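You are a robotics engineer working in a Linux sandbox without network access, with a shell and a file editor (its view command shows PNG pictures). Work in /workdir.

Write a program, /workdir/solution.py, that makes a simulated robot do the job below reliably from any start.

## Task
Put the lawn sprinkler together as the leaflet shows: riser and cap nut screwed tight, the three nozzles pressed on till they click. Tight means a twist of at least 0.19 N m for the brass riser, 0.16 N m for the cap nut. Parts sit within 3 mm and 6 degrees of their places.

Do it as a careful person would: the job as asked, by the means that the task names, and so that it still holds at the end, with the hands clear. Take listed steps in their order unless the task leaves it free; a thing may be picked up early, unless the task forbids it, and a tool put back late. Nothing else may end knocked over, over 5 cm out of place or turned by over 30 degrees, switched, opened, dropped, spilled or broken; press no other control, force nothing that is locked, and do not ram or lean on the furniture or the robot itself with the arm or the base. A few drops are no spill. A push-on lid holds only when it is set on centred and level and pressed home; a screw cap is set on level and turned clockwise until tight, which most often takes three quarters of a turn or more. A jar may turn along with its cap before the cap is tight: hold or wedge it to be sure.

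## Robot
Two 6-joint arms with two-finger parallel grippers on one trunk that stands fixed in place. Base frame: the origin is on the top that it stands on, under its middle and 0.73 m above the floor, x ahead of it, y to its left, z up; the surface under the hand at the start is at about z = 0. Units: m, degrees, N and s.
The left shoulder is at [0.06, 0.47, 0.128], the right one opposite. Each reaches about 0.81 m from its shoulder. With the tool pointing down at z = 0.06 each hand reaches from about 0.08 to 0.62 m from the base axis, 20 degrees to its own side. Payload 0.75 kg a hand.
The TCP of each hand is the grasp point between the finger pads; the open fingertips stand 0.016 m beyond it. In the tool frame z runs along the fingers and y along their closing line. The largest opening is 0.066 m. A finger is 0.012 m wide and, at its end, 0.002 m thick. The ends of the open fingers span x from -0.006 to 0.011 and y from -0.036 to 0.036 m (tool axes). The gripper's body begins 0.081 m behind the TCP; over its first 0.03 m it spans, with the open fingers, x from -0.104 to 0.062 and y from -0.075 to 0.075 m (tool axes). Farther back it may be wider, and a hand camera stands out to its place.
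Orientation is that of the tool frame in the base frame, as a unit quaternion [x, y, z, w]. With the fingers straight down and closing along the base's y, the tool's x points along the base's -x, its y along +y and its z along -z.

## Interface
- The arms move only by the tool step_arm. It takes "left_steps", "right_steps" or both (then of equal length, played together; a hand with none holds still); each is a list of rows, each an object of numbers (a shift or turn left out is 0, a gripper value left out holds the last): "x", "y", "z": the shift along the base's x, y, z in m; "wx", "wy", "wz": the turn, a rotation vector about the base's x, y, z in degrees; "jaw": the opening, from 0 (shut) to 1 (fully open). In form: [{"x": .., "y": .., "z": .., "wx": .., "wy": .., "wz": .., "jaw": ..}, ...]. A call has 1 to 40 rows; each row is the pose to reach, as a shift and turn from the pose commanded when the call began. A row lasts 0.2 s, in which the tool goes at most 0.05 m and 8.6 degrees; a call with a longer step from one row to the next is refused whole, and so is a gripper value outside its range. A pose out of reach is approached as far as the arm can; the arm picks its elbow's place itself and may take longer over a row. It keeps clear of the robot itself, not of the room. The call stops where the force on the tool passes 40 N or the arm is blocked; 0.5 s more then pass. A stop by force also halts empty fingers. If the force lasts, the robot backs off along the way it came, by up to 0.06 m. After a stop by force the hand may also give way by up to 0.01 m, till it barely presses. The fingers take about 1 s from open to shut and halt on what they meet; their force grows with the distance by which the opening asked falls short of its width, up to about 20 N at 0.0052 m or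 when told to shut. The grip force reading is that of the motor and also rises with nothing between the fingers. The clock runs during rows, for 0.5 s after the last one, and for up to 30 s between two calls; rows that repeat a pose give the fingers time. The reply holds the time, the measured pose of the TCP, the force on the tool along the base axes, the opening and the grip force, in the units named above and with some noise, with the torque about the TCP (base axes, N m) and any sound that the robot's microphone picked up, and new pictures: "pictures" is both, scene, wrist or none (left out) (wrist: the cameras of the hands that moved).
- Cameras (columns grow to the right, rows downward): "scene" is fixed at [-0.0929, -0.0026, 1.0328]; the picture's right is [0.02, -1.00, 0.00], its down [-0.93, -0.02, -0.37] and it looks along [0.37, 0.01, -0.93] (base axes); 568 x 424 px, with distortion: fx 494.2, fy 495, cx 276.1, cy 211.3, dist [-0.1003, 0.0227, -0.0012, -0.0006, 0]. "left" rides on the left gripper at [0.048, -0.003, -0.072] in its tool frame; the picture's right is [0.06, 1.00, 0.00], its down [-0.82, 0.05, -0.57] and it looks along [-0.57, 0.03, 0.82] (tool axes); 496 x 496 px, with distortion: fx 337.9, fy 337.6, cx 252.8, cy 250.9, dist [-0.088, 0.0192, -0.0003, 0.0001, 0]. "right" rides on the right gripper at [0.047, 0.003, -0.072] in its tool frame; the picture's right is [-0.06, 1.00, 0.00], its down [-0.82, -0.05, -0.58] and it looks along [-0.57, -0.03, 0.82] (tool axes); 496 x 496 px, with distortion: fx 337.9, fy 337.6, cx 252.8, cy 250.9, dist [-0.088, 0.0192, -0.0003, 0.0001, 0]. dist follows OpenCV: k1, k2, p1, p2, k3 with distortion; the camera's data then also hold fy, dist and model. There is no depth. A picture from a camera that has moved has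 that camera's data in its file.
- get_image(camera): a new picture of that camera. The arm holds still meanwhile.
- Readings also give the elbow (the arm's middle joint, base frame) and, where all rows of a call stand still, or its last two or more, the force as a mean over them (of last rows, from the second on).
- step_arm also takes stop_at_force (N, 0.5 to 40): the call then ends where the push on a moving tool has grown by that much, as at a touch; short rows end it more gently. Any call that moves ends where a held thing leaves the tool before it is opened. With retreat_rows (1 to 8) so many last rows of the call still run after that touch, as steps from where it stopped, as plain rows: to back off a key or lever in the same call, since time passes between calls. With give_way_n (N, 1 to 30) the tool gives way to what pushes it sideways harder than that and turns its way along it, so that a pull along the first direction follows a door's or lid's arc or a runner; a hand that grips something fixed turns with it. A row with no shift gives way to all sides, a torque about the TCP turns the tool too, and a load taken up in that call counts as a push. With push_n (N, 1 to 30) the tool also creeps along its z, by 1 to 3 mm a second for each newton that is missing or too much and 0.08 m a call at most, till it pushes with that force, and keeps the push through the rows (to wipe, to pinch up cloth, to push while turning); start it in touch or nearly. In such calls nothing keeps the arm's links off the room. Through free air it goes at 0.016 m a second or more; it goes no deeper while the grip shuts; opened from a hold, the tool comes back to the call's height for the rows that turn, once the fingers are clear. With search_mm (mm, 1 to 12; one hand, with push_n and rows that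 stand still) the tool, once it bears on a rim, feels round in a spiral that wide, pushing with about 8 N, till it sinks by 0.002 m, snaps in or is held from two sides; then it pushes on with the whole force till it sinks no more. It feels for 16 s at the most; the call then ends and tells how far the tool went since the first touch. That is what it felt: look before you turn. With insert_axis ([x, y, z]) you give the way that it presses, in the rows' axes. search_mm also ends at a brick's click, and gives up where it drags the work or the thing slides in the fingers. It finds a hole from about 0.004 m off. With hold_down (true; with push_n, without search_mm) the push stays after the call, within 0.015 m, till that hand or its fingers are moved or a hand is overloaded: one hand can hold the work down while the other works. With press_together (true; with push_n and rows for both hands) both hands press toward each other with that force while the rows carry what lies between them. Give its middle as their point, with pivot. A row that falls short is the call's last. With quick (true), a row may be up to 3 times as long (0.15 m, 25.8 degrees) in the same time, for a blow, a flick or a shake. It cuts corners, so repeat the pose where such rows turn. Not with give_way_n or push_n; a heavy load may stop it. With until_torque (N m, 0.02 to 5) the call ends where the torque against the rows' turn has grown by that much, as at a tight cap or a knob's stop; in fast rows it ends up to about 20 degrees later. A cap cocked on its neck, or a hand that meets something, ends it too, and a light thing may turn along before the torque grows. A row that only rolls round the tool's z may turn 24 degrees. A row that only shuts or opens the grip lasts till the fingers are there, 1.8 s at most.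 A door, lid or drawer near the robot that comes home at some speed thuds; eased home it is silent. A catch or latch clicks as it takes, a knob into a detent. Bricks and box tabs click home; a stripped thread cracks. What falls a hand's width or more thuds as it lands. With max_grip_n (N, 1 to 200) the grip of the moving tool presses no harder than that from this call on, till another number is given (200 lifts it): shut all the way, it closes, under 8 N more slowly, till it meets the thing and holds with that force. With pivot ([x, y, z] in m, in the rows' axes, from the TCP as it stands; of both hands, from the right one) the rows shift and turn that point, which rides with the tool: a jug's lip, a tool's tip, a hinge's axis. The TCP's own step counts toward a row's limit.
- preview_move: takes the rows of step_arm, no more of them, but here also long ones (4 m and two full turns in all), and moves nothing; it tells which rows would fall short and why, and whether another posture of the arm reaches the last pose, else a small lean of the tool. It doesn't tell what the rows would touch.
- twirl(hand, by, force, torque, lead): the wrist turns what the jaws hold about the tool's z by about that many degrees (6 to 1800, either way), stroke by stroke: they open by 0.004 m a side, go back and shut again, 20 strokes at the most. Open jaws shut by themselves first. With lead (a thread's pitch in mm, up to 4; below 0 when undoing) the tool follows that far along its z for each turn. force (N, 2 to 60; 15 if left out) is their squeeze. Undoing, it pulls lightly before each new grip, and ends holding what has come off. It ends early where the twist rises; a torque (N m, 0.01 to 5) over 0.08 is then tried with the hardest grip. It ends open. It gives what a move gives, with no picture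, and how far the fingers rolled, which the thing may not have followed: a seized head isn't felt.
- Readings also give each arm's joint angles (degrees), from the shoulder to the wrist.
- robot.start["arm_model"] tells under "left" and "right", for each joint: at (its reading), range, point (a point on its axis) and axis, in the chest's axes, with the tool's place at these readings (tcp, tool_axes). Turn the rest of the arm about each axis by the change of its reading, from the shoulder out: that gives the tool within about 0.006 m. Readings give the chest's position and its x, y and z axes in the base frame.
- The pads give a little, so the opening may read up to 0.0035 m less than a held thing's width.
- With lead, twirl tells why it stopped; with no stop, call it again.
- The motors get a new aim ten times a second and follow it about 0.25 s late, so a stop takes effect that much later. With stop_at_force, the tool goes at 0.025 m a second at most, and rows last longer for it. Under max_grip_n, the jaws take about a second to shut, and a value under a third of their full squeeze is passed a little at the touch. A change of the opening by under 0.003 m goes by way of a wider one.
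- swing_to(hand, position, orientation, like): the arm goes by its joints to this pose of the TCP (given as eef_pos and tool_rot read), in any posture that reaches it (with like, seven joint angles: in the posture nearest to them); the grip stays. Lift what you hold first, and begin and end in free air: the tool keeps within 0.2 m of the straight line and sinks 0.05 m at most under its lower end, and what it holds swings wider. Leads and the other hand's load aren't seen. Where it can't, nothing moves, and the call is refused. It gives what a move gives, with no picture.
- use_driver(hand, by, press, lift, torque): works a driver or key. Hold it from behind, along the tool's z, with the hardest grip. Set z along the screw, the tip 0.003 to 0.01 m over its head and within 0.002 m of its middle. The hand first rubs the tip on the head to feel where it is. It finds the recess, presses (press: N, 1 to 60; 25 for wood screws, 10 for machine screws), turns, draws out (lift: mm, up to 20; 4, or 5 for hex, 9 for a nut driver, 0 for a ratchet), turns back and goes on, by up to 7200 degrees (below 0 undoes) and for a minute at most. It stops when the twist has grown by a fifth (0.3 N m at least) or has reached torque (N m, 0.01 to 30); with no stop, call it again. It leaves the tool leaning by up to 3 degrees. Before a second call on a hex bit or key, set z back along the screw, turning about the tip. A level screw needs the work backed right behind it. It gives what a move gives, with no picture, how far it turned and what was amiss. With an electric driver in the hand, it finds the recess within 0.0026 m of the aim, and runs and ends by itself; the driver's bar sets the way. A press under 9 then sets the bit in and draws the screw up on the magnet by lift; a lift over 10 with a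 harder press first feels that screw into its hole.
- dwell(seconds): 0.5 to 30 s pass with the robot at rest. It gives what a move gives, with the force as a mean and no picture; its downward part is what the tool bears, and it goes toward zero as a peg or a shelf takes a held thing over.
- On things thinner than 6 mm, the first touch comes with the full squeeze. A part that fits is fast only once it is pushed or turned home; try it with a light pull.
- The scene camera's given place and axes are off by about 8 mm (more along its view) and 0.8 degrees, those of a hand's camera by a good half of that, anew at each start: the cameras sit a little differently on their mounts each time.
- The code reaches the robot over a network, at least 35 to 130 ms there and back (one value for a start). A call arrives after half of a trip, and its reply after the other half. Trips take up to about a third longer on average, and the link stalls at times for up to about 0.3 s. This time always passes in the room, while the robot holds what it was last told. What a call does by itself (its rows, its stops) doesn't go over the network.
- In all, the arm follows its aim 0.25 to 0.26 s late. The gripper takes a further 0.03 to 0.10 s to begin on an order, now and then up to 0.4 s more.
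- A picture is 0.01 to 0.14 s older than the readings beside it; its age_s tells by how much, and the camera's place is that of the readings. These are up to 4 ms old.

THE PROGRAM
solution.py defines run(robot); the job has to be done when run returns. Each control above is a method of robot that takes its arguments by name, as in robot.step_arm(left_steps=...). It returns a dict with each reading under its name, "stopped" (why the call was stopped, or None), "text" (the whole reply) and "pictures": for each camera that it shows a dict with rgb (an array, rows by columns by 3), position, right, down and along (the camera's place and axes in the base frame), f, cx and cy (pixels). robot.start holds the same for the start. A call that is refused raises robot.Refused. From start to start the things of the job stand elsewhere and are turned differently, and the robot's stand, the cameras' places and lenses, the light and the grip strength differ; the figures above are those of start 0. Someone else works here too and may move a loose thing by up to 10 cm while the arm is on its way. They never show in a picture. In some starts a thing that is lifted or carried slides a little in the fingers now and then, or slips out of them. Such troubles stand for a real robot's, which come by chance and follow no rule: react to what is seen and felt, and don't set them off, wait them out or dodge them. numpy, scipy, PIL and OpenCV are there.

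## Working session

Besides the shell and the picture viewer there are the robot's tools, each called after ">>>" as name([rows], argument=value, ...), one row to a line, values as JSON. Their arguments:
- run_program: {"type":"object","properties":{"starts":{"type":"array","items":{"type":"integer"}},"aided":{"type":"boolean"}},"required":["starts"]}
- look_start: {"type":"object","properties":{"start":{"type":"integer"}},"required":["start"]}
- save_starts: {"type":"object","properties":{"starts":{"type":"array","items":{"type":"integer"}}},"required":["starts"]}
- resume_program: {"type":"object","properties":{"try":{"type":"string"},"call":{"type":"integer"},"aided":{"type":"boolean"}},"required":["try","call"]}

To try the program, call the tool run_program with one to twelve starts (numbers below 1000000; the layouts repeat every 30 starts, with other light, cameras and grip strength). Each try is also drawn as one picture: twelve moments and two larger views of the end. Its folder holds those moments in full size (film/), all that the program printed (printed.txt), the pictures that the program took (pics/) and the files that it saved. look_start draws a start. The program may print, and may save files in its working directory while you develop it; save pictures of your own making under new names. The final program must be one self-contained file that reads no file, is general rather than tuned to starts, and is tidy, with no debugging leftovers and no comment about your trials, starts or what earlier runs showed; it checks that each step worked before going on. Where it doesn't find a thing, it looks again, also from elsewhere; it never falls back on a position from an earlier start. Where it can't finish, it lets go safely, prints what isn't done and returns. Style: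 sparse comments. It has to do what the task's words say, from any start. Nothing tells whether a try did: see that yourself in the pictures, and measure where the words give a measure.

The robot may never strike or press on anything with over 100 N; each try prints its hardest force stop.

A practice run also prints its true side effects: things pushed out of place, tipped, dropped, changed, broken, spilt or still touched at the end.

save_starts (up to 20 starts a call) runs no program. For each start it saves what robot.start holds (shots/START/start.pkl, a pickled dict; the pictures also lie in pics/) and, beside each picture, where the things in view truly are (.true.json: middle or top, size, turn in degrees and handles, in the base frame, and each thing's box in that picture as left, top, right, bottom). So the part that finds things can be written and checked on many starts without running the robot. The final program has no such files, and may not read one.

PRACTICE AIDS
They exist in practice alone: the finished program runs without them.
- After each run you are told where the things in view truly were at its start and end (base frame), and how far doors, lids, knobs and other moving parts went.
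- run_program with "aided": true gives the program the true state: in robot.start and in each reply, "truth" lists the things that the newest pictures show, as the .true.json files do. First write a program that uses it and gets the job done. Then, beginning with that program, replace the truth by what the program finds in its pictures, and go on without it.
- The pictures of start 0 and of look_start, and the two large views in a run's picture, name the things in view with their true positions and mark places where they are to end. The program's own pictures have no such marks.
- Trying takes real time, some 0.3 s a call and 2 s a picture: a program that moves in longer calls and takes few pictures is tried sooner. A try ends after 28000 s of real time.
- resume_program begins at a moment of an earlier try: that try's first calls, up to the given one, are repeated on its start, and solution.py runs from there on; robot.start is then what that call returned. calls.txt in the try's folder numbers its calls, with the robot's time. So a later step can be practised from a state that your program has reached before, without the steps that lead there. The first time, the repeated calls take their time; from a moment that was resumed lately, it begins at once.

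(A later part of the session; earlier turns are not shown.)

View /workdir/view/a.png

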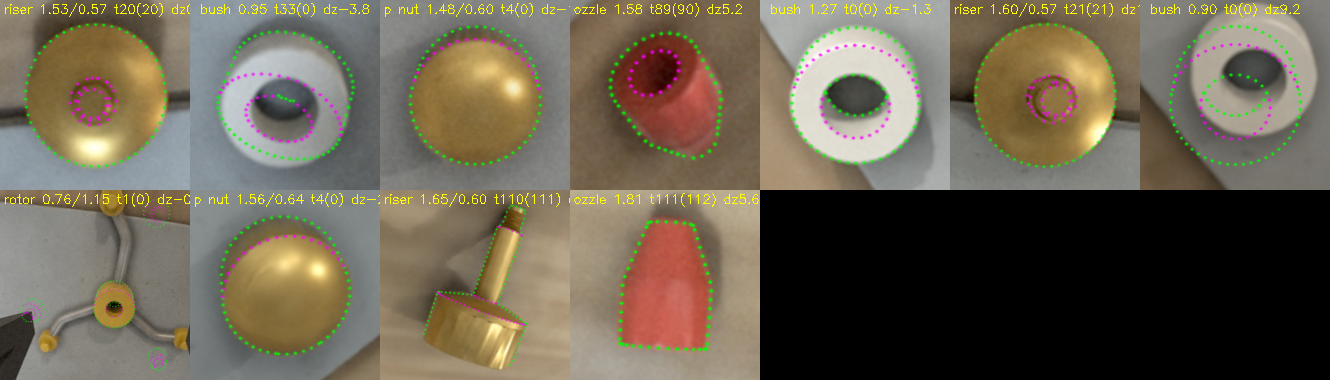

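```bash
cd /workdir; ls -la . src dev; wc -l src/*; cat src/10_geometry.py src/20_shapes.py
```

```text
.:
total 112
drwxr-xr-x 11 agent agent  4096 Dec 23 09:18 .
drwxr-xr-x 22 root  root   4096 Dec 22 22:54 ..
drwxr-xr-x  2 agent agent  4096 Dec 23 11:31 __pycache__
drwxr-xr-x  2 agent agent  4096 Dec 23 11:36 dev
-rw-r--r--  1 agent agent   614 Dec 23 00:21 exp1.py
-rw-r--r--  1 agent agent  1966 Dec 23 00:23 exp2.py
-rw-r--r--  1 agent agent   857 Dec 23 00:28 exp3.py
-rw-r--r--  1 agent agent  1533 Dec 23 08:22 exp4.py
drwxr-xr-x  2 agent agent  4096 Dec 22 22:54 pics
drwxr-xr-x 40 agent agent  4096 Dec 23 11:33 runs
drwxr-xr-x 32 agent agent  4096 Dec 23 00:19 shots
-rw-r--r--  1 agent agent 52461 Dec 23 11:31 solution.py
drwxr-xr-x  2 agent agent  4096 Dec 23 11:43 src
drwxr-xr-x  3 agent agent  4096 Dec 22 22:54 start0
drwxr-xr-x  2 agent agent  4096 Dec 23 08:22 tools
drwxr-xr-x  2 agent agent  4096 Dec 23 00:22 view

dev:
total 84
drwxr-xr-x  2 agent agent 4096 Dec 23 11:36 .
drwxr-xr-x 11 agent agent 4096 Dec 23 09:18 ..
-rw-r--r--  1 agent agent 5504 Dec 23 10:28 aided.py
-rwxr-xr-x  1 agent agent  110 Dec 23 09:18 build.sh
-rw-r--r--  1 agent agent  506 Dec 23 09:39 common.py
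-rw-r--r--  1 agent agent 1332 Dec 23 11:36 data.py
-rw-r--r--  1 agent agent 2979 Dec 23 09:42 dims.py
-rw-r--r--  1 agent agent 1706 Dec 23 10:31 exp10.py
-rw-r--r--  1 agent agent 2573 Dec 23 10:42 exp11.py
-rw-r--r--  1 agent agent  567 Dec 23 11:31 exp12.py
-rw-r--r--  1 agent agent 4901 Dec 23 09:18 exp5.py
-rw-r--r--  1 agent agent 1855 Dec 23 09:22 exp6.py
-rw-r--r--  1 agent agent  809 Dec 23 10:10 exp7.py
-rw-r--r--  1 agent agent  706 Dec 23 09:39 exp8.py
-rw-r--r--  1 agent agent 1396 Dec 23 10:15 exp9.py
-rw-r--r--  1 agent agent 4621 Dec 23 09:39 hooks.py
-rw-r--r--  1 agent agent 2084 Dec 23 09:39 mock.py
-rw-r--r--  1 agent agent 1756 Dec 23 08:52 offline.py

src:
total 76
drwxr-xr-x  2 agent agent  4096 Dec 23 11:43 .
drwxr-xr-x 11 agent agent  4096 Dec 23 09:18 ..
-rw-r--r--  1 agent agent  4025 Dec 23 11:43 10_geometry.py
-rw-r--r--  1 agent agent  6199 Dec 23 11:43 20_shapes.py
-rw-r--r--  1 agent agent 14811 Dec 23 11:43 30_vision.py
-rw-r--r--  1 agent agent 10669 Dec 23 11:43 40_arm.py
-rw-r--r--  1 agent agent  7526 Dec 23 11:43 50_bench.py
-rw-r--r--  1 agent agent  6629 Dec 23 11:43 60_hands.py
-rw-r--r--  1 agent agent  8973 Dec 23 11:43 70_survey.py
  125 src/10_geometry.py
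  101 src/20_shapes.py
  275 src/30_vision.py
  225 src/40_arm.py
  143 src/50_bench.py
  142 src/60_hands.py
  166 src/70_survey.py
 1177 total
"""Assembles the lawn sprinkler. Lengths are in metres and angles in degrees unless a name says otherwise."""
import cv2
import numpy as np
from numpy.linalg import inv, norm
from scipy.optimize import least_squares

MM = 0.001
BOARD = 0.012
UP = np.array([0.0, 0.0, 1.0])
DOWN = np.diag([-1.0, 1.0, -1.0])


class Failure(Exception):
    """A step did not work out."""


# ---------------------------------------------------------------- geometry

def unit(v):
    return v / (norm(v, axis=-1, keepdims=True) + 1e-12)


def rot(x=0.0, y=0.0, z=0.0):
    return cv2.Rodrigues(np.radians([float(x), float(y), float(z)]))[0]


def rotvec(R):
    v = np.array([R[2, 1] - R[1, 2], R[0, 2] - R[2, 0], R[1, 0] - R[0, 1]])
    return unit(v) * np.degrees(np.arctan2(norm(v), np.trace(R) - 1))


def pose(p=(0, 0, 0), R=np.eye(3)):
    T = np.eye(4)
    T[:3, :3], T[:3, 3] = R, p
    return T


def apply(T, X):
    return X @ T[:3, :3].T + T[:3, 3]


def raised(T, dz):
    return pose(UP * dz) @ T


def tilt(a, b=UP):
    return np.degrees(np.arctan2(norm(np.cross(a, b)), a @ b))


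def bearing(v):
    return np.degrees(np.arctan2(v[1], v[0]))


def wrap(angle, period=360):
    return (angle + period / 2) % period - period / 2


def turning(a, b):
    """The shortest turn from direction a to direction b."""
    return rot(*unit(np.cross(a, b)) * tilt(a, b))


def upright(T, p):
    return pose(p, turning(T[:3, 2], UP) @ T[:3, :3])


def leaning(angle, towards):
    return rot(z=towards) @ rot(y=angle)


# ---------------------------------------------------------------- kinematics

SHOULDER = {'left': np.array([0.06, 0.47, 0.128]), 'right': np.array([0.06, -0.47, 0.128])}
LINKS = np.array([[0, 0, 0], [59.55, 0, 300], [0, 0, 200], [0, 0, 100], [0, 0, 104.7], [0, 0, 95]]) * MM
AXES = np.eye(3)[[2, 1, 1, 2, 1, 2]]
LOWEST = np.array([-150, -75, 27, -110, 14, -172])
HIGHEST = np.array([150, 66, 150, 110, 120, 172])


def chain(q):
    """Tool pose from the shoulder, with each joint's place and axis."""
    p, R, places, axes = np.zeros(3), np.eye(3), [], []
    for angle, axis, link in zip(q, AXES, LINKS):
        places.append(p)
        axes.append(R @ axis)
        R = R @ rot(*axis * angle)
        p = p + R @ link
    return pose(p, R), np.array(places), np.array(axes)


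def jacobian(q, point=(0, 0, 0)):
    """Shift of a point on the tool and turn of the tool, per degree of each joint."""
    T, places, axes = chain(q)
    return np.vstack([np.radians(np.cross(axes, apply(T, np.array(point)) - places).T), axes.T])


def joints_for(T):
    """Elbow-up joint angles for a tool pose given from the shoulder, or None."""
    upper, fore, hand = norm(LINKS[1]), LINKS[2, 2] + LINKS[3, 2], LINKS[4, 2] + LINKS[5, 2]
    wrist = T[:3, 3] - hand * T[:3, 2]
    cosine = (wrist @ wrist - upper ** 2 - fore ** 2) / (2 * upper * fore)
    if abs(cosine) > 1:
        return None
    bend, crank = np.arccos(cosine), np.arctan2(LINKS[1, 0], LINKS[1, 2])
    lift = np.arctan2(norm(wrist[:2]), wrist[2]) - np.arctan2(fore * np.sin(bend), upper + fore * cosine)
    q = np.r_[bearing(wrist), np.degrees([lift - crank, bend + crank])]
    M = leaning(q[1] + q[2], q[0]).T @ T[:3, :3]
    return np.r_[q, bearing(M[:, 2]), np.degrees(np.arccos(min(M[2, 2], 1))), bearing([-M[2, 0], M[2, 1]])]


def difference(goal, T):
    return np.r_[goal[:3, 3] - T[:3, 3], rotvec(goal[:3, :3] @ T[:3, :3].T)]


def read_joints(side, reply):
    """The rounded joint readings, refined by the finer reading of the tool's pose."""
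    q = np.delete(reply[side + '_joint angles'], 2) * ([-1, 1, 1, -1, 1, -1] if side == 'left' else 1.0)
    quat = np.array(reply[side + '_tool_rot'])
    R = rot(*unit(quat[:3]) * 2 * np.degrees(np.arctan2(norm(quat[:3]), quat[3])))
    error = difference(pose(reply[side + '_eef_pos'] - SHOULDER[side], R), chain(q)[0])
    weight = 1 / np.repeat([0.1 * MM, 0.046], 3)
    J = jacobian(q) * weight[:, None]
    return q + np.linalg.solve(J.T @ J + np.eye(6) / 0.04 ** 2, J.T @ (error * weight))


# ---------------------------------------------------------------- the parts

class Shape:
    """A body of revolution. The profile is (radius, height) in mm, counter-clockwise."""

    def __init__(self, profile, creases=(), hidden=()):
        self.profile = np.array(profile) * MM
        self.creases, self.hidden = creases, hidden
        self.sides = np.roll(self.profile, -1, 0) - self.profile
        self.normals = unit(self.sides[:, ::-1] * [1, -1])
        self.radius, self.height = self.profile.max(0)
        corners = np.round(self.profile * 1e4).astype(np.int32) + np.int32([0, 4])
        corners[corners[:, 0] == 0, 0] = -10
        solid = cv2.fillPoly(np.zeros(corners.max(0)[::-1] + 5, np.uint8), [corners], 1)
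        self.solid = cv2.erode(solid, np.ones((5, 5), np.uint8)) > 0
        around = np.radians(np.arange(0, 360, 15))
        self.rings = np.stack([np.c_[r * np.cos(around), r * np.sin(around), around * 0 + z] for r, z in self.profile])

    def blocks(self, X, directions):
        reach = np.linspace(0, 1, 40)[1:, None] ** 1.5 * np.hypot(2 * self.radius, self.height)
        Y = (X[:, None] + directions[:, None] * reach) * 1e4
        rows = np.clip(Y[..., 2] + 4.5, 0, self.solid.shape[0] - 1).astype(int)
        columns = np.minimum(np.hypot(Y[..., 0], Y[..., 1]) + 0.5, self.solid.shape[1] - 1).astype(int)
        return self.solid[rows, columns].any(1)

    def edges(self, eye, spacing):
        """Visible edge points, their tangents, and whether each is on the outline."""
        away, above = np.hypot(eye[0], eye[1]) + 1e-9, eye[2]
        points, tangents, grazing = [], [], []
        for i, (r, z) in enumerate(self.profile):
            before, after = self.normals[i - 1], self.normals[i]
            if r > 0 and i not in self.hidden:
                count = max(12, int(2 * np.pi * r / spacing))
                f = (np.arange(count) + 0.5) * 2 * np.pi / count
                one, two = [n[0] * (away * np.cos(f) - r) + n[1] * (above - z) > 0 for n in (before, after)]
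                graze = (one ^ two) & (before[0] * after[1] > before[1] * after[0])
                keep = graze | (one & two & (i in self.creases))
                f = f[keep]
                points.append(np.c_[r * np.cos(f), r * np.sin(f), f * 0 + z])
                tangents.append(np.c_[-np.sin(f), np.cos(f), f * 0])
                grazing.append(graze[keep])
            cosine = (after[0] * r - after[1] * (above - z)) / (after[0] * away) if after[0] > 0.05 else 2
            if abs(cosine) < 1:
                count = max(1, round(norm(self.sides[i]) * away / norm(eye) / spacing))
                along = self.profile[i] + self.sides[i] * (np.arange(count)[:, None] + 0.5) / count
                for sign in (1, -1):
                    plane = np.array([[cosine, sign * np.sqrt(1 - cosine ** 2), 0], UP])
                    points.append(along @ plane)
                    tangents.append(np.tile(unit(self.sides[i]) @ plane, (count, 1)))
                    grazing.append(np.ones(count, bool))
        R = rot(z=bearing(eye))
        X, tangents, grazing = np.vstack(points) @ R.T, np.vstack(tangents) @ R.T, np.concatenate(grazing)
        back = unit(eye - X)
        seen = ~self.blocks(X, back)
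        return X[seen], tangents[seen], (grazing & ~self.blocks(X, -back))[seen]


class Part:
    """A kind of part: its shapes with their offsets, its colour, and the band (mm) where it is gripped."""

    def __init__(self, name, colour, shape, band=None, extras=()):
        self.name, self.colour, self.shape = name, colour, shape
        self.band = np.array(band or (0, 0)) * MM
        self.pieces = [(shape, np.zeros(3)), *extras]
        self.points = np.vstack([s.rings.reshape(-1, 3) + offset for s, offset in self.pieces])
        self.slices = np.array([np.vstack(pair) + offset for s, offset in self.pieces for pair in zip(s.rings, s.rings[1:])])
        self.width, self.height = 2 * shape.radius, shape.height
        self.round = not extras

    def core(self, X):
        """For points on the surface, points deep inside the same piece."""
        offsets = np.array([offset for _, offset in self.pieces])
        nearest = offsets[np.argmin(norm(X[:, None] - offsets, axis=2), 1)]
        return nearest + UP * np.clip(X[:, 2:], 0.2 * self.height, 0.8 * self.height)

    def edges(self, eye, spacing):
        found = [(offset, *s.edges(eye - offset, spacing)) for s, offset in self.pieces]
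        return [np.concatenate(column) for column in zip(*[(X + offset, t, o) for offset, X, t, o in found])]


SPIGOTS = [rot(z=angle)[:, 0] * 80 * MM for angle in (0, 120, 240)]
SPIGOT_SHAPE = Shape([(0, 0), (9.3, 0), (9.3, 12.7), (4.6, 12.7), (4.6, 22), (0, 22)], (2, 3, 4))

FOOT = Part('foot', 'green', Shape([(0, 0), (82, 0), (82, 4.5), (20.9, 24), (20.9, 43.5), (10.25, 43.5),
                                    (10.25, 20), (0, 20)], (4, 5), (3, 6)))
SCREEN = Part('grit screen', 'blue', Shape([(0, 0), (9.7, 0), (9.7, 17.4), (14.46, 17.4), (14.46, 26.5),
                                            (8.65, 26.5), (8.65, 3), (0, 3)], (4, 5), (6,)), (18, 26.5))
RISER = Part('brass riser', 'gold', Shape([(22, 0), (25.5, 0), (25.5, 25), (6.87, 29.9), (6.87, 66.9), (4.82, 69.3),
                                            (4.82, 76.7), (3.92, 79), (0, 79), (0, 20), (22, 20)], (2, 3, 4, 7), (1, 10)),
             (3, 24))
BUSH = Part('bearing bush', 'white', Shape([(7.47, 0), (13.9, 0), (13.9, 12.1), (7.47, 12.1)], (0, 1, 2, 3)), (2, 12))
ROTOR = Part('rotor', 'gold', Shape([(7.1, 0), (17.9, 0), (17.9, 24.7), (7.1, 24.7)], (2, 3)), (13, 24.7),
             [(SPIGOT_SHAPE, offset) for offset in SPIGOTS])
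NUT = Part('cap nut', 'gold', Shape([(6, 0), (14, 0), (14.9, 1.5), (14.9, 14), (12.3, 18.6), (7, 21), (0, 22.3),
                                      (0, 12), (6, 12)], (0, 3), (8,)), (2, 13))
NOZZLE = Part('nozzle', 'red', Shape([(4.9, 0), (8.85, 0), (8.85, 12.3), (4.43, 23.7), (1.15, 23.7), (1.15, 10),
                                      (4.9, 10)], (0, 4), (5, 6)), (2, 12.3))
SPIGOT = Part('spigot', 'gold', SPIGOT_SHAPE)
CONNECTOR = Part('hose connector', 'gold', Shape([(0, 0), (13, 0), (13, 50), (0, 50)]))
```

```bash
cd /workdir; cat src/30_vision.py src/40_arm.py
```

```text
# ---------------------------------------------------------------- pictures

MOUNT = {'left': pose(np.array([47.4, -2.7, -71.6]) * MM, rot(-28.06, -26.42, 83.61)),
         'right': pose(np.array([47.4, 2.9, -71.3]) * MM, rot(-26.86, -28.50, 90.19))}
# One finger as its camera sees it, in the tool frame, with y counted from its inner face.
FINGER_OUTLINE = np.array([[14.3, 12.7, -10], [9.59, 0.04, 15.59], [-0.7, -0.08, 15.29], [-9.68, 2.4, -10]]) * MM
FINGER_HULL = np.array([[10, 0, 16], [-1, 0, 16], [10, 2, 15], [-1, 2, 15], [24, 0, -62], [-31, 7, -72],
                        [24, 40, -62], [-31, 42, -72]]) * MM


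def fingers(points, width):
    return np.array([(points + [0, width / 2, 0]) * [1, sign, 1] for sign in (1, -1)])


class View:
    """A picture from a hand's camera. Its pose follows the arm's calibration."""

    grids = {}

    def __init__(self, arm, picture):
        self.arm, self.q, self.width, self.rgb = arm, arm.q, arm.width, picture['rgb']
        self.focus = np.array([picture['f'], picture.get('fy', picture['f'])])
        self.centre = np.array([picture['cx'], picture['cy']])
        self.dist = np.array(picture.get('dist', np.zeros(5)))
        self.size = np.array(self.rgb.shape[1::-1])
        self.log = cv2.GaussianBlur(np.log(self.rgb.astype(np.float32) + 12), (0, 0), 0.7)
        if arm.side not in self.grids:
            K = np.array([[self.focus[0], 0, self.centre[0]], [0, self.focus[1], self.centre[1]], [0, 0, 1]])
            uv = np.indices(self.size).T.reshape(-1, 1, 2).astype(np.float32)
            rays = cv2.undistortPointsIter(uv, K, self.dist, None, None, (cv2.TERM_CRITERIA_COUNT, 10, 0))
            self.grids[arm.side] = rays.reshape(*self.size[::-1], 2)
        self.grid = self.grids[arm.side]
        self.update()

    def update(self):
        self.tool = self.arm.tool(self.q)
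        self.camera = self.tool @ self.arm.mount
        self.eye = self.camera[:3, 3]
        self.hidden = self.cover(apply(self.tool, fingers(FINGER_HULL, self.width)), 4)

    def flat(self, X):
        P = (X - self.eye) @ self.camera[:3, :3]
        return P[..., :2] / np.maximum(P[..., 2:], 0.002)

    def pixels(self, X):
        xy = np.clip(self.flat(X), -3, 3)
        x, y, (k1, k2, p1, p2, k3) = xy[..., 0], xy[..., 1], self.dist
        r = x * x + y * y
        skew = np.stack([2 * p1 * x * y + p2 * (r + 2 * x * x), p1 * (r + 2 * y * y) + 2 * p2 * x * y], -1)
        return (xy * (1 + r * (k1 + r * (k2 + r * k3)))[..., None] + skew) * self.focus + self.centre

    def on_plane(self, uv, z):
        """Where the rays of these pixels meet a level plane."""
        u, v = np.clip(np.round(uv).astype(int), 0, self.size - 1).T
        ray = self.grid[v, u] @ self.camera[:3, :2].T + self.camera[:3, 2]
        return self.eye + ray * (z - self.eye[2]) / np.minimum(ray[..., 2:], -1e-3)

    def cover(self, clouds, margin):
        """The pixels that these convex clouds of points cover."""
        canvas = np.zeros((800, 800), np.uint8)
        for cloud in clouds:
            cv2.fillConvexPoly(canvas, cv2.convexHull(np.int32(np.clip(self.flat(cloud), -40, 40) * 350 + 400.5)), 1)
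        canvas = cv2.dilate(canvas, np.ones((2 * margin + 1,) * 2, np.uint8))
        return cv2.remap(canvas, self.grid * 350 + 400, None, cv2.INTER_NEAREST) > 0

    def shows(self, X, margin=3):
        uv = self.pixels(X)
        u, v = np.clip(uv.astype(int), 0, self.size - 1).T
        return ((uv > margin) & (uv < self.size - 1 - margin)).all(-1) & ~self.hidden[v, u]

    def across(self, X, tangents):
        uv = self.pixels(X)
        return uv, unit(self.pixels(X + tangents * 0.1 * MM) - uv)[:, ::-1] * [1, -1]

    def silhouette(self, part, T, margin=0):
        canvas = np.zeros(self.size[::-1], np.uint8)
        for points in np.int32(self.pixels(apply(T, part.slices)) * 8):
            cv2.fillConvexPoly(canvas, cv2.convexHull(points), 1, shift=3)
        return (cv2.dilate(canvas, np.ones((2 * margin + 1,) * 2, np.uint8)) if margin else canvas) > 0

    def colour(self, name):
        """How surely each pixel has this colour, from 0 to 1."""
        r, g, b = (self.log - self.arm.cast).transpose(2, 0, 1)
        if name == 'white':
            size = int(0.024 * self.focus[0] / max(self.eye[2], 0.08))
            brighter = cv2.morphologyEx(b, cv2.MORPH_TOPHAT, np.ones((size, size), np.uint8))
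            score = np.minimum((brighter - 0.06) / 0.1, (0.22 - np.hypot(r - g, g - b)) / 0.08)
        elif name == 'gold':
            score = np.minimum((g - b - 0.39) / 0.15, (0.32 - abs(r - g - 0.25)) / 0.1)
        else:
            score = {'green': g - 0.6 * r - 0.4 * b - 0.08, 'red': r - 1.4 * g + 0.4 * b - 0.22,
                     'blue': b - 0.5 * (r + g) - 0.2}[name] / 0.15
        return np.clip(score, 0, 1)

    def blobs(self, colour, known=()):
        """Patches of this colour that the known things do not explain: place on the bench, diameter and outline."""
        mask = (self.colour(colour) > 0.5) & ~self.hidden
        for thing in known:
            if thing.part.colour == colour and (thing.middle - self.eye) @ self.camera[:3, 2] > 0.05:
                mask &= ~self.silhouette(thing.part, thing.pose, 6)
        mask = cv2.morphologyEx(np.uint8(mask), cv2.MORPH_CLOSE, np.ones((3, 3), np.uint8))
        found = []
        for outline in cv2.findContours(mask, cv2.RETR_EXTERNAL, cv2.CHAIN_APPROX_NONE)[0]:
            moments = cv2.moments(outline)
            if moments['m00'] > 30:
                point = self.on_plane(np.array([moments['m10'], moments['m01']]) / moments['m00'], 0.02)
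                scale = (point - self.eye) @ self.camera[:3, 2] / self.focus[0]
                found.append((point, (2 * np.sqrt(moments['m00'] / np.pi) + 1) * scale, outline))
        return found


def sample(image, uv):
    return cv2.remap(image, uv.astype(np.float32), None, cv2.INTER_LINEAR, borderValue=(np.nan,) * 3)


def edge_offsets(image, uv, normals, outline, reach):
    """Distance along each normal to the nearest strong edge, and how clear that edge is."""
    steps = np.arange(-reach - 1, reach + 1.01, 0.5)
    line, along = uv[:, None] + normals[:, None] * steps[:, None], (normals[:, ::-1] * [-1, 1])[:, None]
    values = sum(sample(image, line + k * along) for k in (-1.5, 0, 1.5)) / 3
    change = np.nan_to_num(values[:, 4:] - values[:, :-4])
    light = change.mean(2)
    hue = norm(change - light[..., None], axis=2)
    strength, steps = np.where(outline[:, None], np.hypot(0.15 * light, hue), np.hypot(light, 2 * hue)), steps[2:-2]
    before, here, after = strength[:, :-2], strength[:, 1:-1], strength[:, 2:]
    peak = (here >= before) & (here > after) & (before > 0) & (after > 0)
    best = np.arange(len(uv)), np.argmax(peak * here * np.exp(-0.8 * (steps[1:-1] / reach) ** 2), 1)
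    fine = 0.25 * (before - after) / np.minimum(before - 2 * here + after, -1e-9)
    return steps[1:-1][best[1]] + np.clip(fine[best], -0.25, 0.25), np.clip((here * peak)[best] / 0.06 - 0.33, 0, 1)


def colour_offsets(image, uv, normals, reach):
    """Distance along each outward normal to where the part's colour ends, and how clearly it ends."""
    steps = np.arange(-reach - 4, reach + 5.0)
    values, n = sample(image, uv[:, None] + normals[:, None] * steps[:, None]), len(steps)
    drop = np.nan_to_num(sum(values[:, 4 - k:n - 4 - k] - values[:, 4 + k:n - 4 + k] for k in (1, 2, 4)) / 3)
    best = np.argmax(drop * np.exp(-0.5 * (steps[4:-4] / reach) ** 2), 1)
    return steps[4:-4][best], np.clip(drop[np.arange(len(uv)), best] * 2 - 0.5, 0, 1)


def fit(views, part, guess, doubt, rough=(), fine=(6, 4, 2.5, 2), axes=np.eye(3), held=False):
    """Moves the guessed pose till the part's edges lie on those in the pictures.

    doubt: how far the guess may be off, in mm along and degrees about the axes. rough, fine: search widths in
    pixels, for the border of the part's colour and for sharp edges. Returns the share of edges found and the pose.
    """
    T, spread = guess, np.array(doubt) * np.repeat([MM, 1], 3)
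    masks = [np.where(view.hidden & (not held), np.float32('nan'), np.float32(1)) for view in views]
    colours = [view.colour(part.colour) * mask for view, mask in zip(views, masks)] if rough else masks
    logs = [view.log * mask[..., None] for view, mask in zip(views, masks)]
    share = 0.0
    for stage, reach in enumerate([*rough, *fine]):
        J, offsets, clear = [], [], []
        by_colour = stage < len(rough)
        for view, colour, log in zip(views, colours, logs):
            eye = apply(inv(T), view.eye)
            local, tangents, outline = part.edges(eye, norm(eye) / view.focus[0] * 4)
            X = apply(T, local)
            between = held and abs(apply(inv(view.tool), X)[:, 1]) < view.width / 2 + 0.003
            keep = (view.shows(X) | between) & (outline | (not by_colour))
            if keep.sum() < 8:
                continue
            X, local, outline = X[keep], local[keep], outline[keep]
            uv, normals = view.across(X, tangents[keep] @ T[:3, :3].T)
            if by_colour:
                inner = view.pixels(apply(T, part.core(local)))
                normals *= np.sign(((uv - inner) * normals).sum(1))[:, None]
            offset, weight = (colour_offsets(colour, uv, normals, reach) if by_colour
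                              else edge_offsets(log, uv, normals, outline, reach))
            moves = [*axes.T, *(np.radians(np.cross(axis, X - T[:3, 3])) for axis in axes.T)]
            J.append(np.stack([((view.pixels(X + 1e-5 * m) - uv) * normals).sum(1) * 1e5 for m in moves], 1))
            offsets.append(offset)
            clear.append(weight)
        if not J:
            return 0.0, T
        J, offsets, clear = np.vstack(J), np.concatenate(offsets), np.concatenate(clear)
        home, step = (difference(guess, T).reshape(2, 3) @ axes).ravel(), np.zeros(6)
        for k in range(6):
            scale = max(2 if by_colour else 0.6, reach * 0.6 ** (k + 1 - by_colour))
            weight = clear / (1 + ((offsets - J @ step) / scale) ** 2) ** 2 / (9 if by_colour else 1)
            step = np.linalg.solve(J.T @ (J * weight[:, None]) + np.diag(spread ** -2.0),
                                   J.T @ (weight * offsets) + home / spread ** 2)
        share = np.mean(clear * (abs(offsets - J @ step) < (3 if by_colour else 1)))
        T = pose(T[:3, 3] + axes @ step[:3], rot(*axes @ step[3:]) @ T[:3, :3])
    return share, T


def best(scored):
    return max(scored, key=lambda item: item[0])


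def patch(view, part, point, known):
    """The pixels of the part's colour that belong to whatever lies near this point."""
    blobs = [blob for blob in view.blobs(part.colour, known) if norm(blob[0] - point) < 0.13]
    canvas = np.zeros(view.size[::-1], np.uint8)
    if blobs:
        main = best((min(blob[1], part.width) - 0.4 * norm(blob[0] - point), blob) for blob in blobs)[1]
        for place, _, outline in blobs:
            if norm(place - main[0]) < (0.012 if part.round else 0.105):
                cv2.fillPoly(canvas, [outline], 1)
    return canvas > 0


def attitudes(part):
    if not part.round:
        return [rot(z=angle) for angle in range(0, 120, 8)]
    counts = {angle: max(1, round(18 * np.sin(np.radians(angle)))) for angle in range(0, 181, 18)}
    return [leaning(angle, 360 * k / count) for angle, count in counts.items() for k in range(count)]


def recognise(views, part, point, known):
    """The pose, in any attitude, in which the part best explains two views of this point; and how well it does."""
    def middle(mask):
        moments = cv2.moments(np.uint8(mask), True)
        return np.array([moments['m10'], moments['m01']]) / max(moments['m00'], 1)

    def drawn(T):
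        return [view.silhouette(part, T) & ~view.hidden for view in views]

    def overlap(T):
        return np.mean([np.count_nonzero(a & b) / np.count_nonzero(a | b) for a, b in zip(drawn(T), masks)])

    def centred(T):
        centre = apply(T, UP * part.height / 2)
        J = np.vstack([(view.pixels(centre + np.eye(3) * MM) - view.pixels(centre)).T for view in views])
        off = np.concatenate([aim - middle(mask) for aim, mask in zip(middles, drawn(T))])
        return pose(np.linalg.solve(J.T @ J + 0.01 * np.eye(3), J.T @ off) * MM) @ T

    def judged(guess, doubt):
        share, T = fit(views, part, guess, doubt, (8, 4) if part.colour != 'white' else (), (8, 5, 3, 2.5))
        lowest = apply(T, part.points)[:, 2].min()
        return share + overlap(T) - 30 * max(0, -0.005 - lowest) - 5 * max(0, lowest - BOARD - 0.005), T

    masks = [patch(view, part, point, known) for view in views]
    if not all(mask.any() for mask in masks):
        return 0.0, None
    middles, inward = [middle(mask) for mask in masks], pose(UP * -0.35 * part.height)
    start = centred(centred(pose(point) @ inward)) @ inv(inward)
    guesses = [centred(pose(start[:3, 3], R) @ inward) for R in attitudes(part)]
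    ranked = sorted(guesses, key=overlap, reverse=True)
    if not part.round:
        return best(judged(T, (4, 4, 4, 3, 3, 6)) for T in ranked[:3])
    varied = []
    for T in ranked[:40]:
        if all(tilt(T[:3, 2], other[:3, 2]) > 30 for other in varied):
            varied.append(T)
    score, T = best(judged(T, (4, 4, 4, 12, 12, 12)) for T in varied[:7] + [guesses[0], guesses[-1]])
    if part is BUSH and T[2, 2] < 0:
        T = T @ pose(UP * part.height, DOWN)
    standing = [judged(guess, (4, 4, 4, 0.2, 0.2, 0.2)) for guess in (guesses[0], pose(T[:3, 3]))]
    score, T = best([(score - 0.08, T), *standing])
    return score, pose(T[:3, 3], leaning(tilt(T[:3, 2]), bearing(T[:3, 2])))


def find_fingers(views):
    """Where the tool point lies in the camera's frame, from the outline of the dark open fingers."""
    view = views[0]
    bright = np.median([v.log.mean(2) for v in views], 0).astype(np.float32)
    corners = apply(view.tool, fingers(FINGER_OUTLINE, view.width))
    points, tangents = [], []
    for sign, finger in zip((1, -1), corners):
        for a, b, count in zip(finger, finger[1:], (14, 8, 14)):
            points.append(a + (b - a) * np.linspace(0.1, 0.9, count)[:, None])
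            tangents.append(np.tile(sign * unit(b - a), (count, 1)))
    X = np.vstack(points)
    normals = view.across(X, np.vstack(tangents))[1]
    shift = np.zeros(3)
    for span, gap in ((16, 6), (4, 3), (1, 1.5), (0.3, 1)):
        shifts = shift + (np.indices((13, 13, 13)).reshape(3, -1).T - 6) / 6 * span * MM
        uv = view.pixels(X + shifts[:, None])
        contrast = np.nan_to_num(sample(bright, uv - gap * normals) - sample(bright, uv + gap * normals))
        shift = shifts[np.argmax(np.minimum(contrast, 1.2).mean(1))]
    return apply(inv(view.camera), view.tool[:3, 3] + shift)


# ---------------------------------------------------------------- the arms

JAW = 0.066
# Likely size of the errors: joint zeros, camera shift, camera turn, shoulder shift.
ERROR_SIZE = np.r_[2, 0.5, 0.6, 3, 2, 3, [6 * MM] * 3, [0.35] * 3, [2 * MM] * 3]


def friction(q):
    """How far friction holds each joint behind its command."""
    return np.array([0.14, 0.2 + 1.3 * norm(chain(q)[0][:2, 3]), 0.36, 0.24, 0.23, 0.2])


class Arm:
    """One arm, moved in true coordinates with its calibration and the friction of its joints allowed for.

    command: the pose last commanded. sag: by how much each joint's command leads it, apart from friction.
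    """

    def __init__(self, robot, side):
        self.robot, self.side = robot, side
        self.heard, self.cast, self.elbow_room = [], np.zeros(3, np.float32), 0.04
        self.read(robot.start)
        self.command, self.sag, self.synchronised = chain(self.q)[0], np.zeros(6), False
        self.calibrate(np.zeros(15))

    def calibrate(self, errors):
        self.errors, self.zeros, self.base = errors, errors[:6], SHOULDER[self.side] + errors[12:]
        self.mount = pose(errors[6:9]) @ MOUNT[self.side] @ pose(R=rot(*errors[9:12]))

    def read(self, reply):
        self.reply, self.q, self.width = reply, read_joints(self.side, reply), reply[self.side + '_grip_width']
        self.heard += [line for line in reply.get('text', '').splitlines() if line.startswith('heard')]
        return reply

    @property
    def aim(self):
        aim = joints_for(self.command)
        return self.q if aim is None else self.q + wrap(aim - self.q)

    @property
    def lag(self):
        return self.aim - self.sag - self.q

    def tool(self, q=None):
        return pose(self.base) @ chain((self.q if q is None else q) + self.zeros)[0]

    def solve(self, T, slack=0):
        """Joint readings for a true tool pose; None if they come within the slack of a limit."""
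        q = joints_for(pose(-self.base) @ T)
        if q is None:
            return None
        q = q - self.zeros
        q[5] = wrap(q[5])
        free = (q > LOWEST + slack).all() and (q < HIGHEST - slack).all()
        return q if free and self.elbow_out(q) < self.elbow_room - slack * MM else None

    def elbow_out(self, q):
        """How far the upper arm swings out sideways from the shoulder, where there may be a wall."""
        return np.sign(self.base[1]) * LINKS[1, 2] * np.sin(np.radians(q[1])) * np.sin(np.radians(q[0]))

    def synchronise(self):
        """Makes the commanded pose known, by commanding the present one outright. Only in free air."""
        at = {name: self.reply[f'{self.side}_{name}'] for name in ('eef_pos', 'tool_rot', 'joint angles')}
        self.command, self.synchronised = chain(self.q)[0], True
        self.read(self.robot.swing_to(hand=self.side, position=at['eef_pos'], orientation=at['tool_rot'],
                                      like=at['joint angles']))

    def send(self, poses, width=None, **options):
        """Commands these poses in turn; returns the reason if the move was stopped."""
        for first in range(0, len(poses), 40):
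            batch = poses[first:first + 40]
            rows = [dict(zip(('x', 'y', 'z', 'wx', 'wy', 'wz'), difference(T, self.command).tolist())) for T in batch]
            if width is not None:
                rows[0]['jaw'] = float(np.clip(width / JAW, 0, 1))
            lead = (self.command - chain(self.q)[0])[:3, 3]
            stopped = self.read(self.robot.step_arm(**{self.side + '_steps': rows}, **options))['stopped']
            if stopped:
                self.command, self.synchronised = pose(lead * ('torque' in stopped)) @ chain(self.q)[0], False
                return stopped
            self.command = batch[-1]
        return None

    def rest(self, rows=1, **options):
        return self.send([self.command] * rows, **options)

    def steer(self, aims, **options):
        """Commands these joint angles in turn."""
        poses = [self.command]
        for a, b in zip([self.aim, *aims], aims):
            step = difference(chain(b)[0], poses[-1])
            count = int(max(norm(step[:3]) / 0.046, norm(step[3:]) / (8 if abs(b - a)[:5].max() > 1e-6 else 23))) + 1
            poses += [chain(a + (b - a) * (i + 1) / count)[0] for i in range(count)]
        return self.send(poses[1:], **options)

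    def play(self, waypoints, width=None, pace=1.0, touching=False, **options):
        """Goes through the joint waypoints; returns the reason if the move was stopped."""
        start = q = self.q
        aims, lag = [], np.clip(self.lag, -friction(q), friction(q))
        for target in waypoints:
            change, band = target - q, friction(target)
            heading = np.sign(change) * (abs(change) > 0.04)
            lag = np.where(heading, heading * band, lag)
            count = int(max(norm(jacobian(q)[:3] @ change) / 0.036, abs(change).max() / 7) / pace) + 1
            aims += [q + change * (i + 1) / count + lag + self.sag for i in range(count)]
            q = target
        stopped = self.steer(aims, width=width, **options)
        if not stopped and not touching:
            moved = ((self.q - start) * heading > 0.2) | (abs(change) > 2)
            self.sag = self.sag + self.lag - np.where(moved, heading * band, np.clip(self.lag, -band, band))
        return stopped

    def line(self, goal, **options):
        """Goes straight to a pose nearby."""
        T = self.tool()
        step = difference(goal, T)
        count = int(norm(step[:3]) / 0.012) + 1
        between = [pose(T[:3, 3] + step[:3] * f, rot(*step[3:] * f) @ T[:3, :3]) for f in np.arange(1, count + 1) / count]
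        waypoints = [q for q in (self.solve(T, -6) for T in between) if q is not None]
        if not waypoints:
            raise Failure('a pose is out of reach')
        return self.play(waypoints, **options)

    def miss(self, goal, tip):
        T = self.tool()
        return np.r_[apply(goal, tip) - apply(T, tip), difference(goal, T)[3:]]

    def nudge(self, goal, tip, **options):
        """One small step to the goal. The wrist stands in for big joints that would have to reverse a little."""
        weight = 1 / np.array([0.25 * MM, 0.25 * MM, 0.7 * MM, 0.45, 0.45, 1.5])
        J, error = jacobian(self.q + self.zeros, tip) * weight[:, None], self.miss(goal, tip) * weight
        change, free = np.linalg.solve(J, error), np.ones(6, bool)
        for backward in ([0, 0.5, 0.35, 0.6, 0, 0.8], [0.04, 0.4, 0.3, 0.5, 0.1, 0.8]):
            free &= abs(change) > np.where(change * self.lag < 0, backward, [0, 0, 0, 0.35, 0, 0.3])
            change = np.zeros(6)
            if free.any():
                change[free] = np.linalg.lstsq(J[:, free], error, rcond=None)[0]
        return self.play([self.q + change * np.where(change * self.lag < 0, 0.7, 1)], **options)

    def approach(self, goal, tip, way=UP, side=0.7, tries=3):
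        """Comes to the goal in shrinking steps against this direction, and corrects sideways to within so many mm."""
        for _ in range(12):
            error = self.miss(goal, tip)[:3]
            left = -error @ way
            off = norm(error + left * way)
            if -2.5 * MM < left < 1.0 * MM:
                tries -= 1
                if off < side * MM or tries < 0:
                    break
            stay = max(0.45 * left - 1.2 * MM, 0) if left > 0 else left * (left > -2.5 * MM)
            stay = left if off > 3 * MM + 0.4 * left and left > 0 else stay
            target = pose(way * stay) @ goal
            if self.line(target) if norm(self.miss(target, tip)[:3]) > 0.02 else self.nudge(target, tip):
                raise Failure('the hand met something: ' + self.reply['stopped'])
            self.trace(goal, tip, way)

    def sink(self, goal, tip, give=0.005):
        """Goes down to the goal, or till the hand stays so far behind what it is asked."""
        behind = 0
        for _ in range(24):
            above = -self.miss(goal, tip)[2]
            if above < 0.7 * MM or behind > give:
                break
            asked = min(0.004, above + 0.5 * MM) + behind
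            if self.nudge(raised(goal, above - asked), tip, touching=True):
                break
            behind = max(0, asked - above - self.miss(goal, tip)[2])
            self.trace(goal, tip, UP)

    def relax(self):
        self.steer([self.q + self.sag])

    def resists(self):
        """Whether what the hand grips stays down under a light pull."""
        height, lever = self.tool()[2, 3], np.degrees(jacobian(self.q)[2]) * [0, 1, 1, 0, 0, 0]
        self.steer([self.q + self.sag + np.sign(lever) * friction(self.q) + 1.5 * lever])
        risen = self.tool()[2, 3] - height
        self.log('pull', risen, self.reply[self.side + '_ft_force'])
        self.relax()
        return risen < 0.004

    def roll(self, angle, step=7, **options):
        count, aim = int(abs(angle) / step) + 1, self.aim
        return self.steer([aim + np.eye(6)[5] * angle * (i + 1) / count for i in range(count)], **options)

    def twist(self):
        """The torque with which the hand turns clockwise."""
        readings = []
        for _ in range(3):
            self.rest()
            readings.append(-self.tool()[:3, 2] @ self.reply[self.side + '_ft_torque'])
        return np.mean(readings)

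    def grip(self, width):
        self.rest(width=width)
        for _ in range(4):
            before = self.width
            if abs(before - width) < 0.7 * MM:
                break
            self.rest()
            if abs(self.width - before) < 0.2 * MM:
                break

    def look(self):
        self.rest(pictures='wrist')
        return View(self, self.reply['pictures'][self.side])


def calibrate(arms, sightings, tips, foot):
    """Fits the arms' errors to sightings of the level foot and of the fingers. Returns the foot's place and the misfit."""
    def residuals(x):
        for arm, errors in zip(arms, x[2:].reshape(-1, 15)):
            arm.calibrate(errors * ERROR_SIZE)
        out = []
        for arm, q, seen in sightings:
            T = arm.tool(q) @ arm.mount @ seen
            out += [(apply(T, UP * 0.02) - [*x[:2], BOARD + 0.02]) / (0.5 * MM), T[:2, 2] / np.radians(0.15)]
        out += [apply(arm.mount, tip) / (0.3 * MM) for arm, tip in tips.items()]
        return np.concatenate([*out, x[2:]])

    start = np.concatenate([foot[:2], *[arm.errors / ERROR_SIZE for arm in arms]])
    x = least_squares(residuals, start, loss='soft_l1', f_scale=2, x_scale='jac', max_nfev=20).x
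    misfit = abs(residuals(x)[:5 * len(sightings)]).max()
    return np.array([*x[:2], BOARD]), misfit
```

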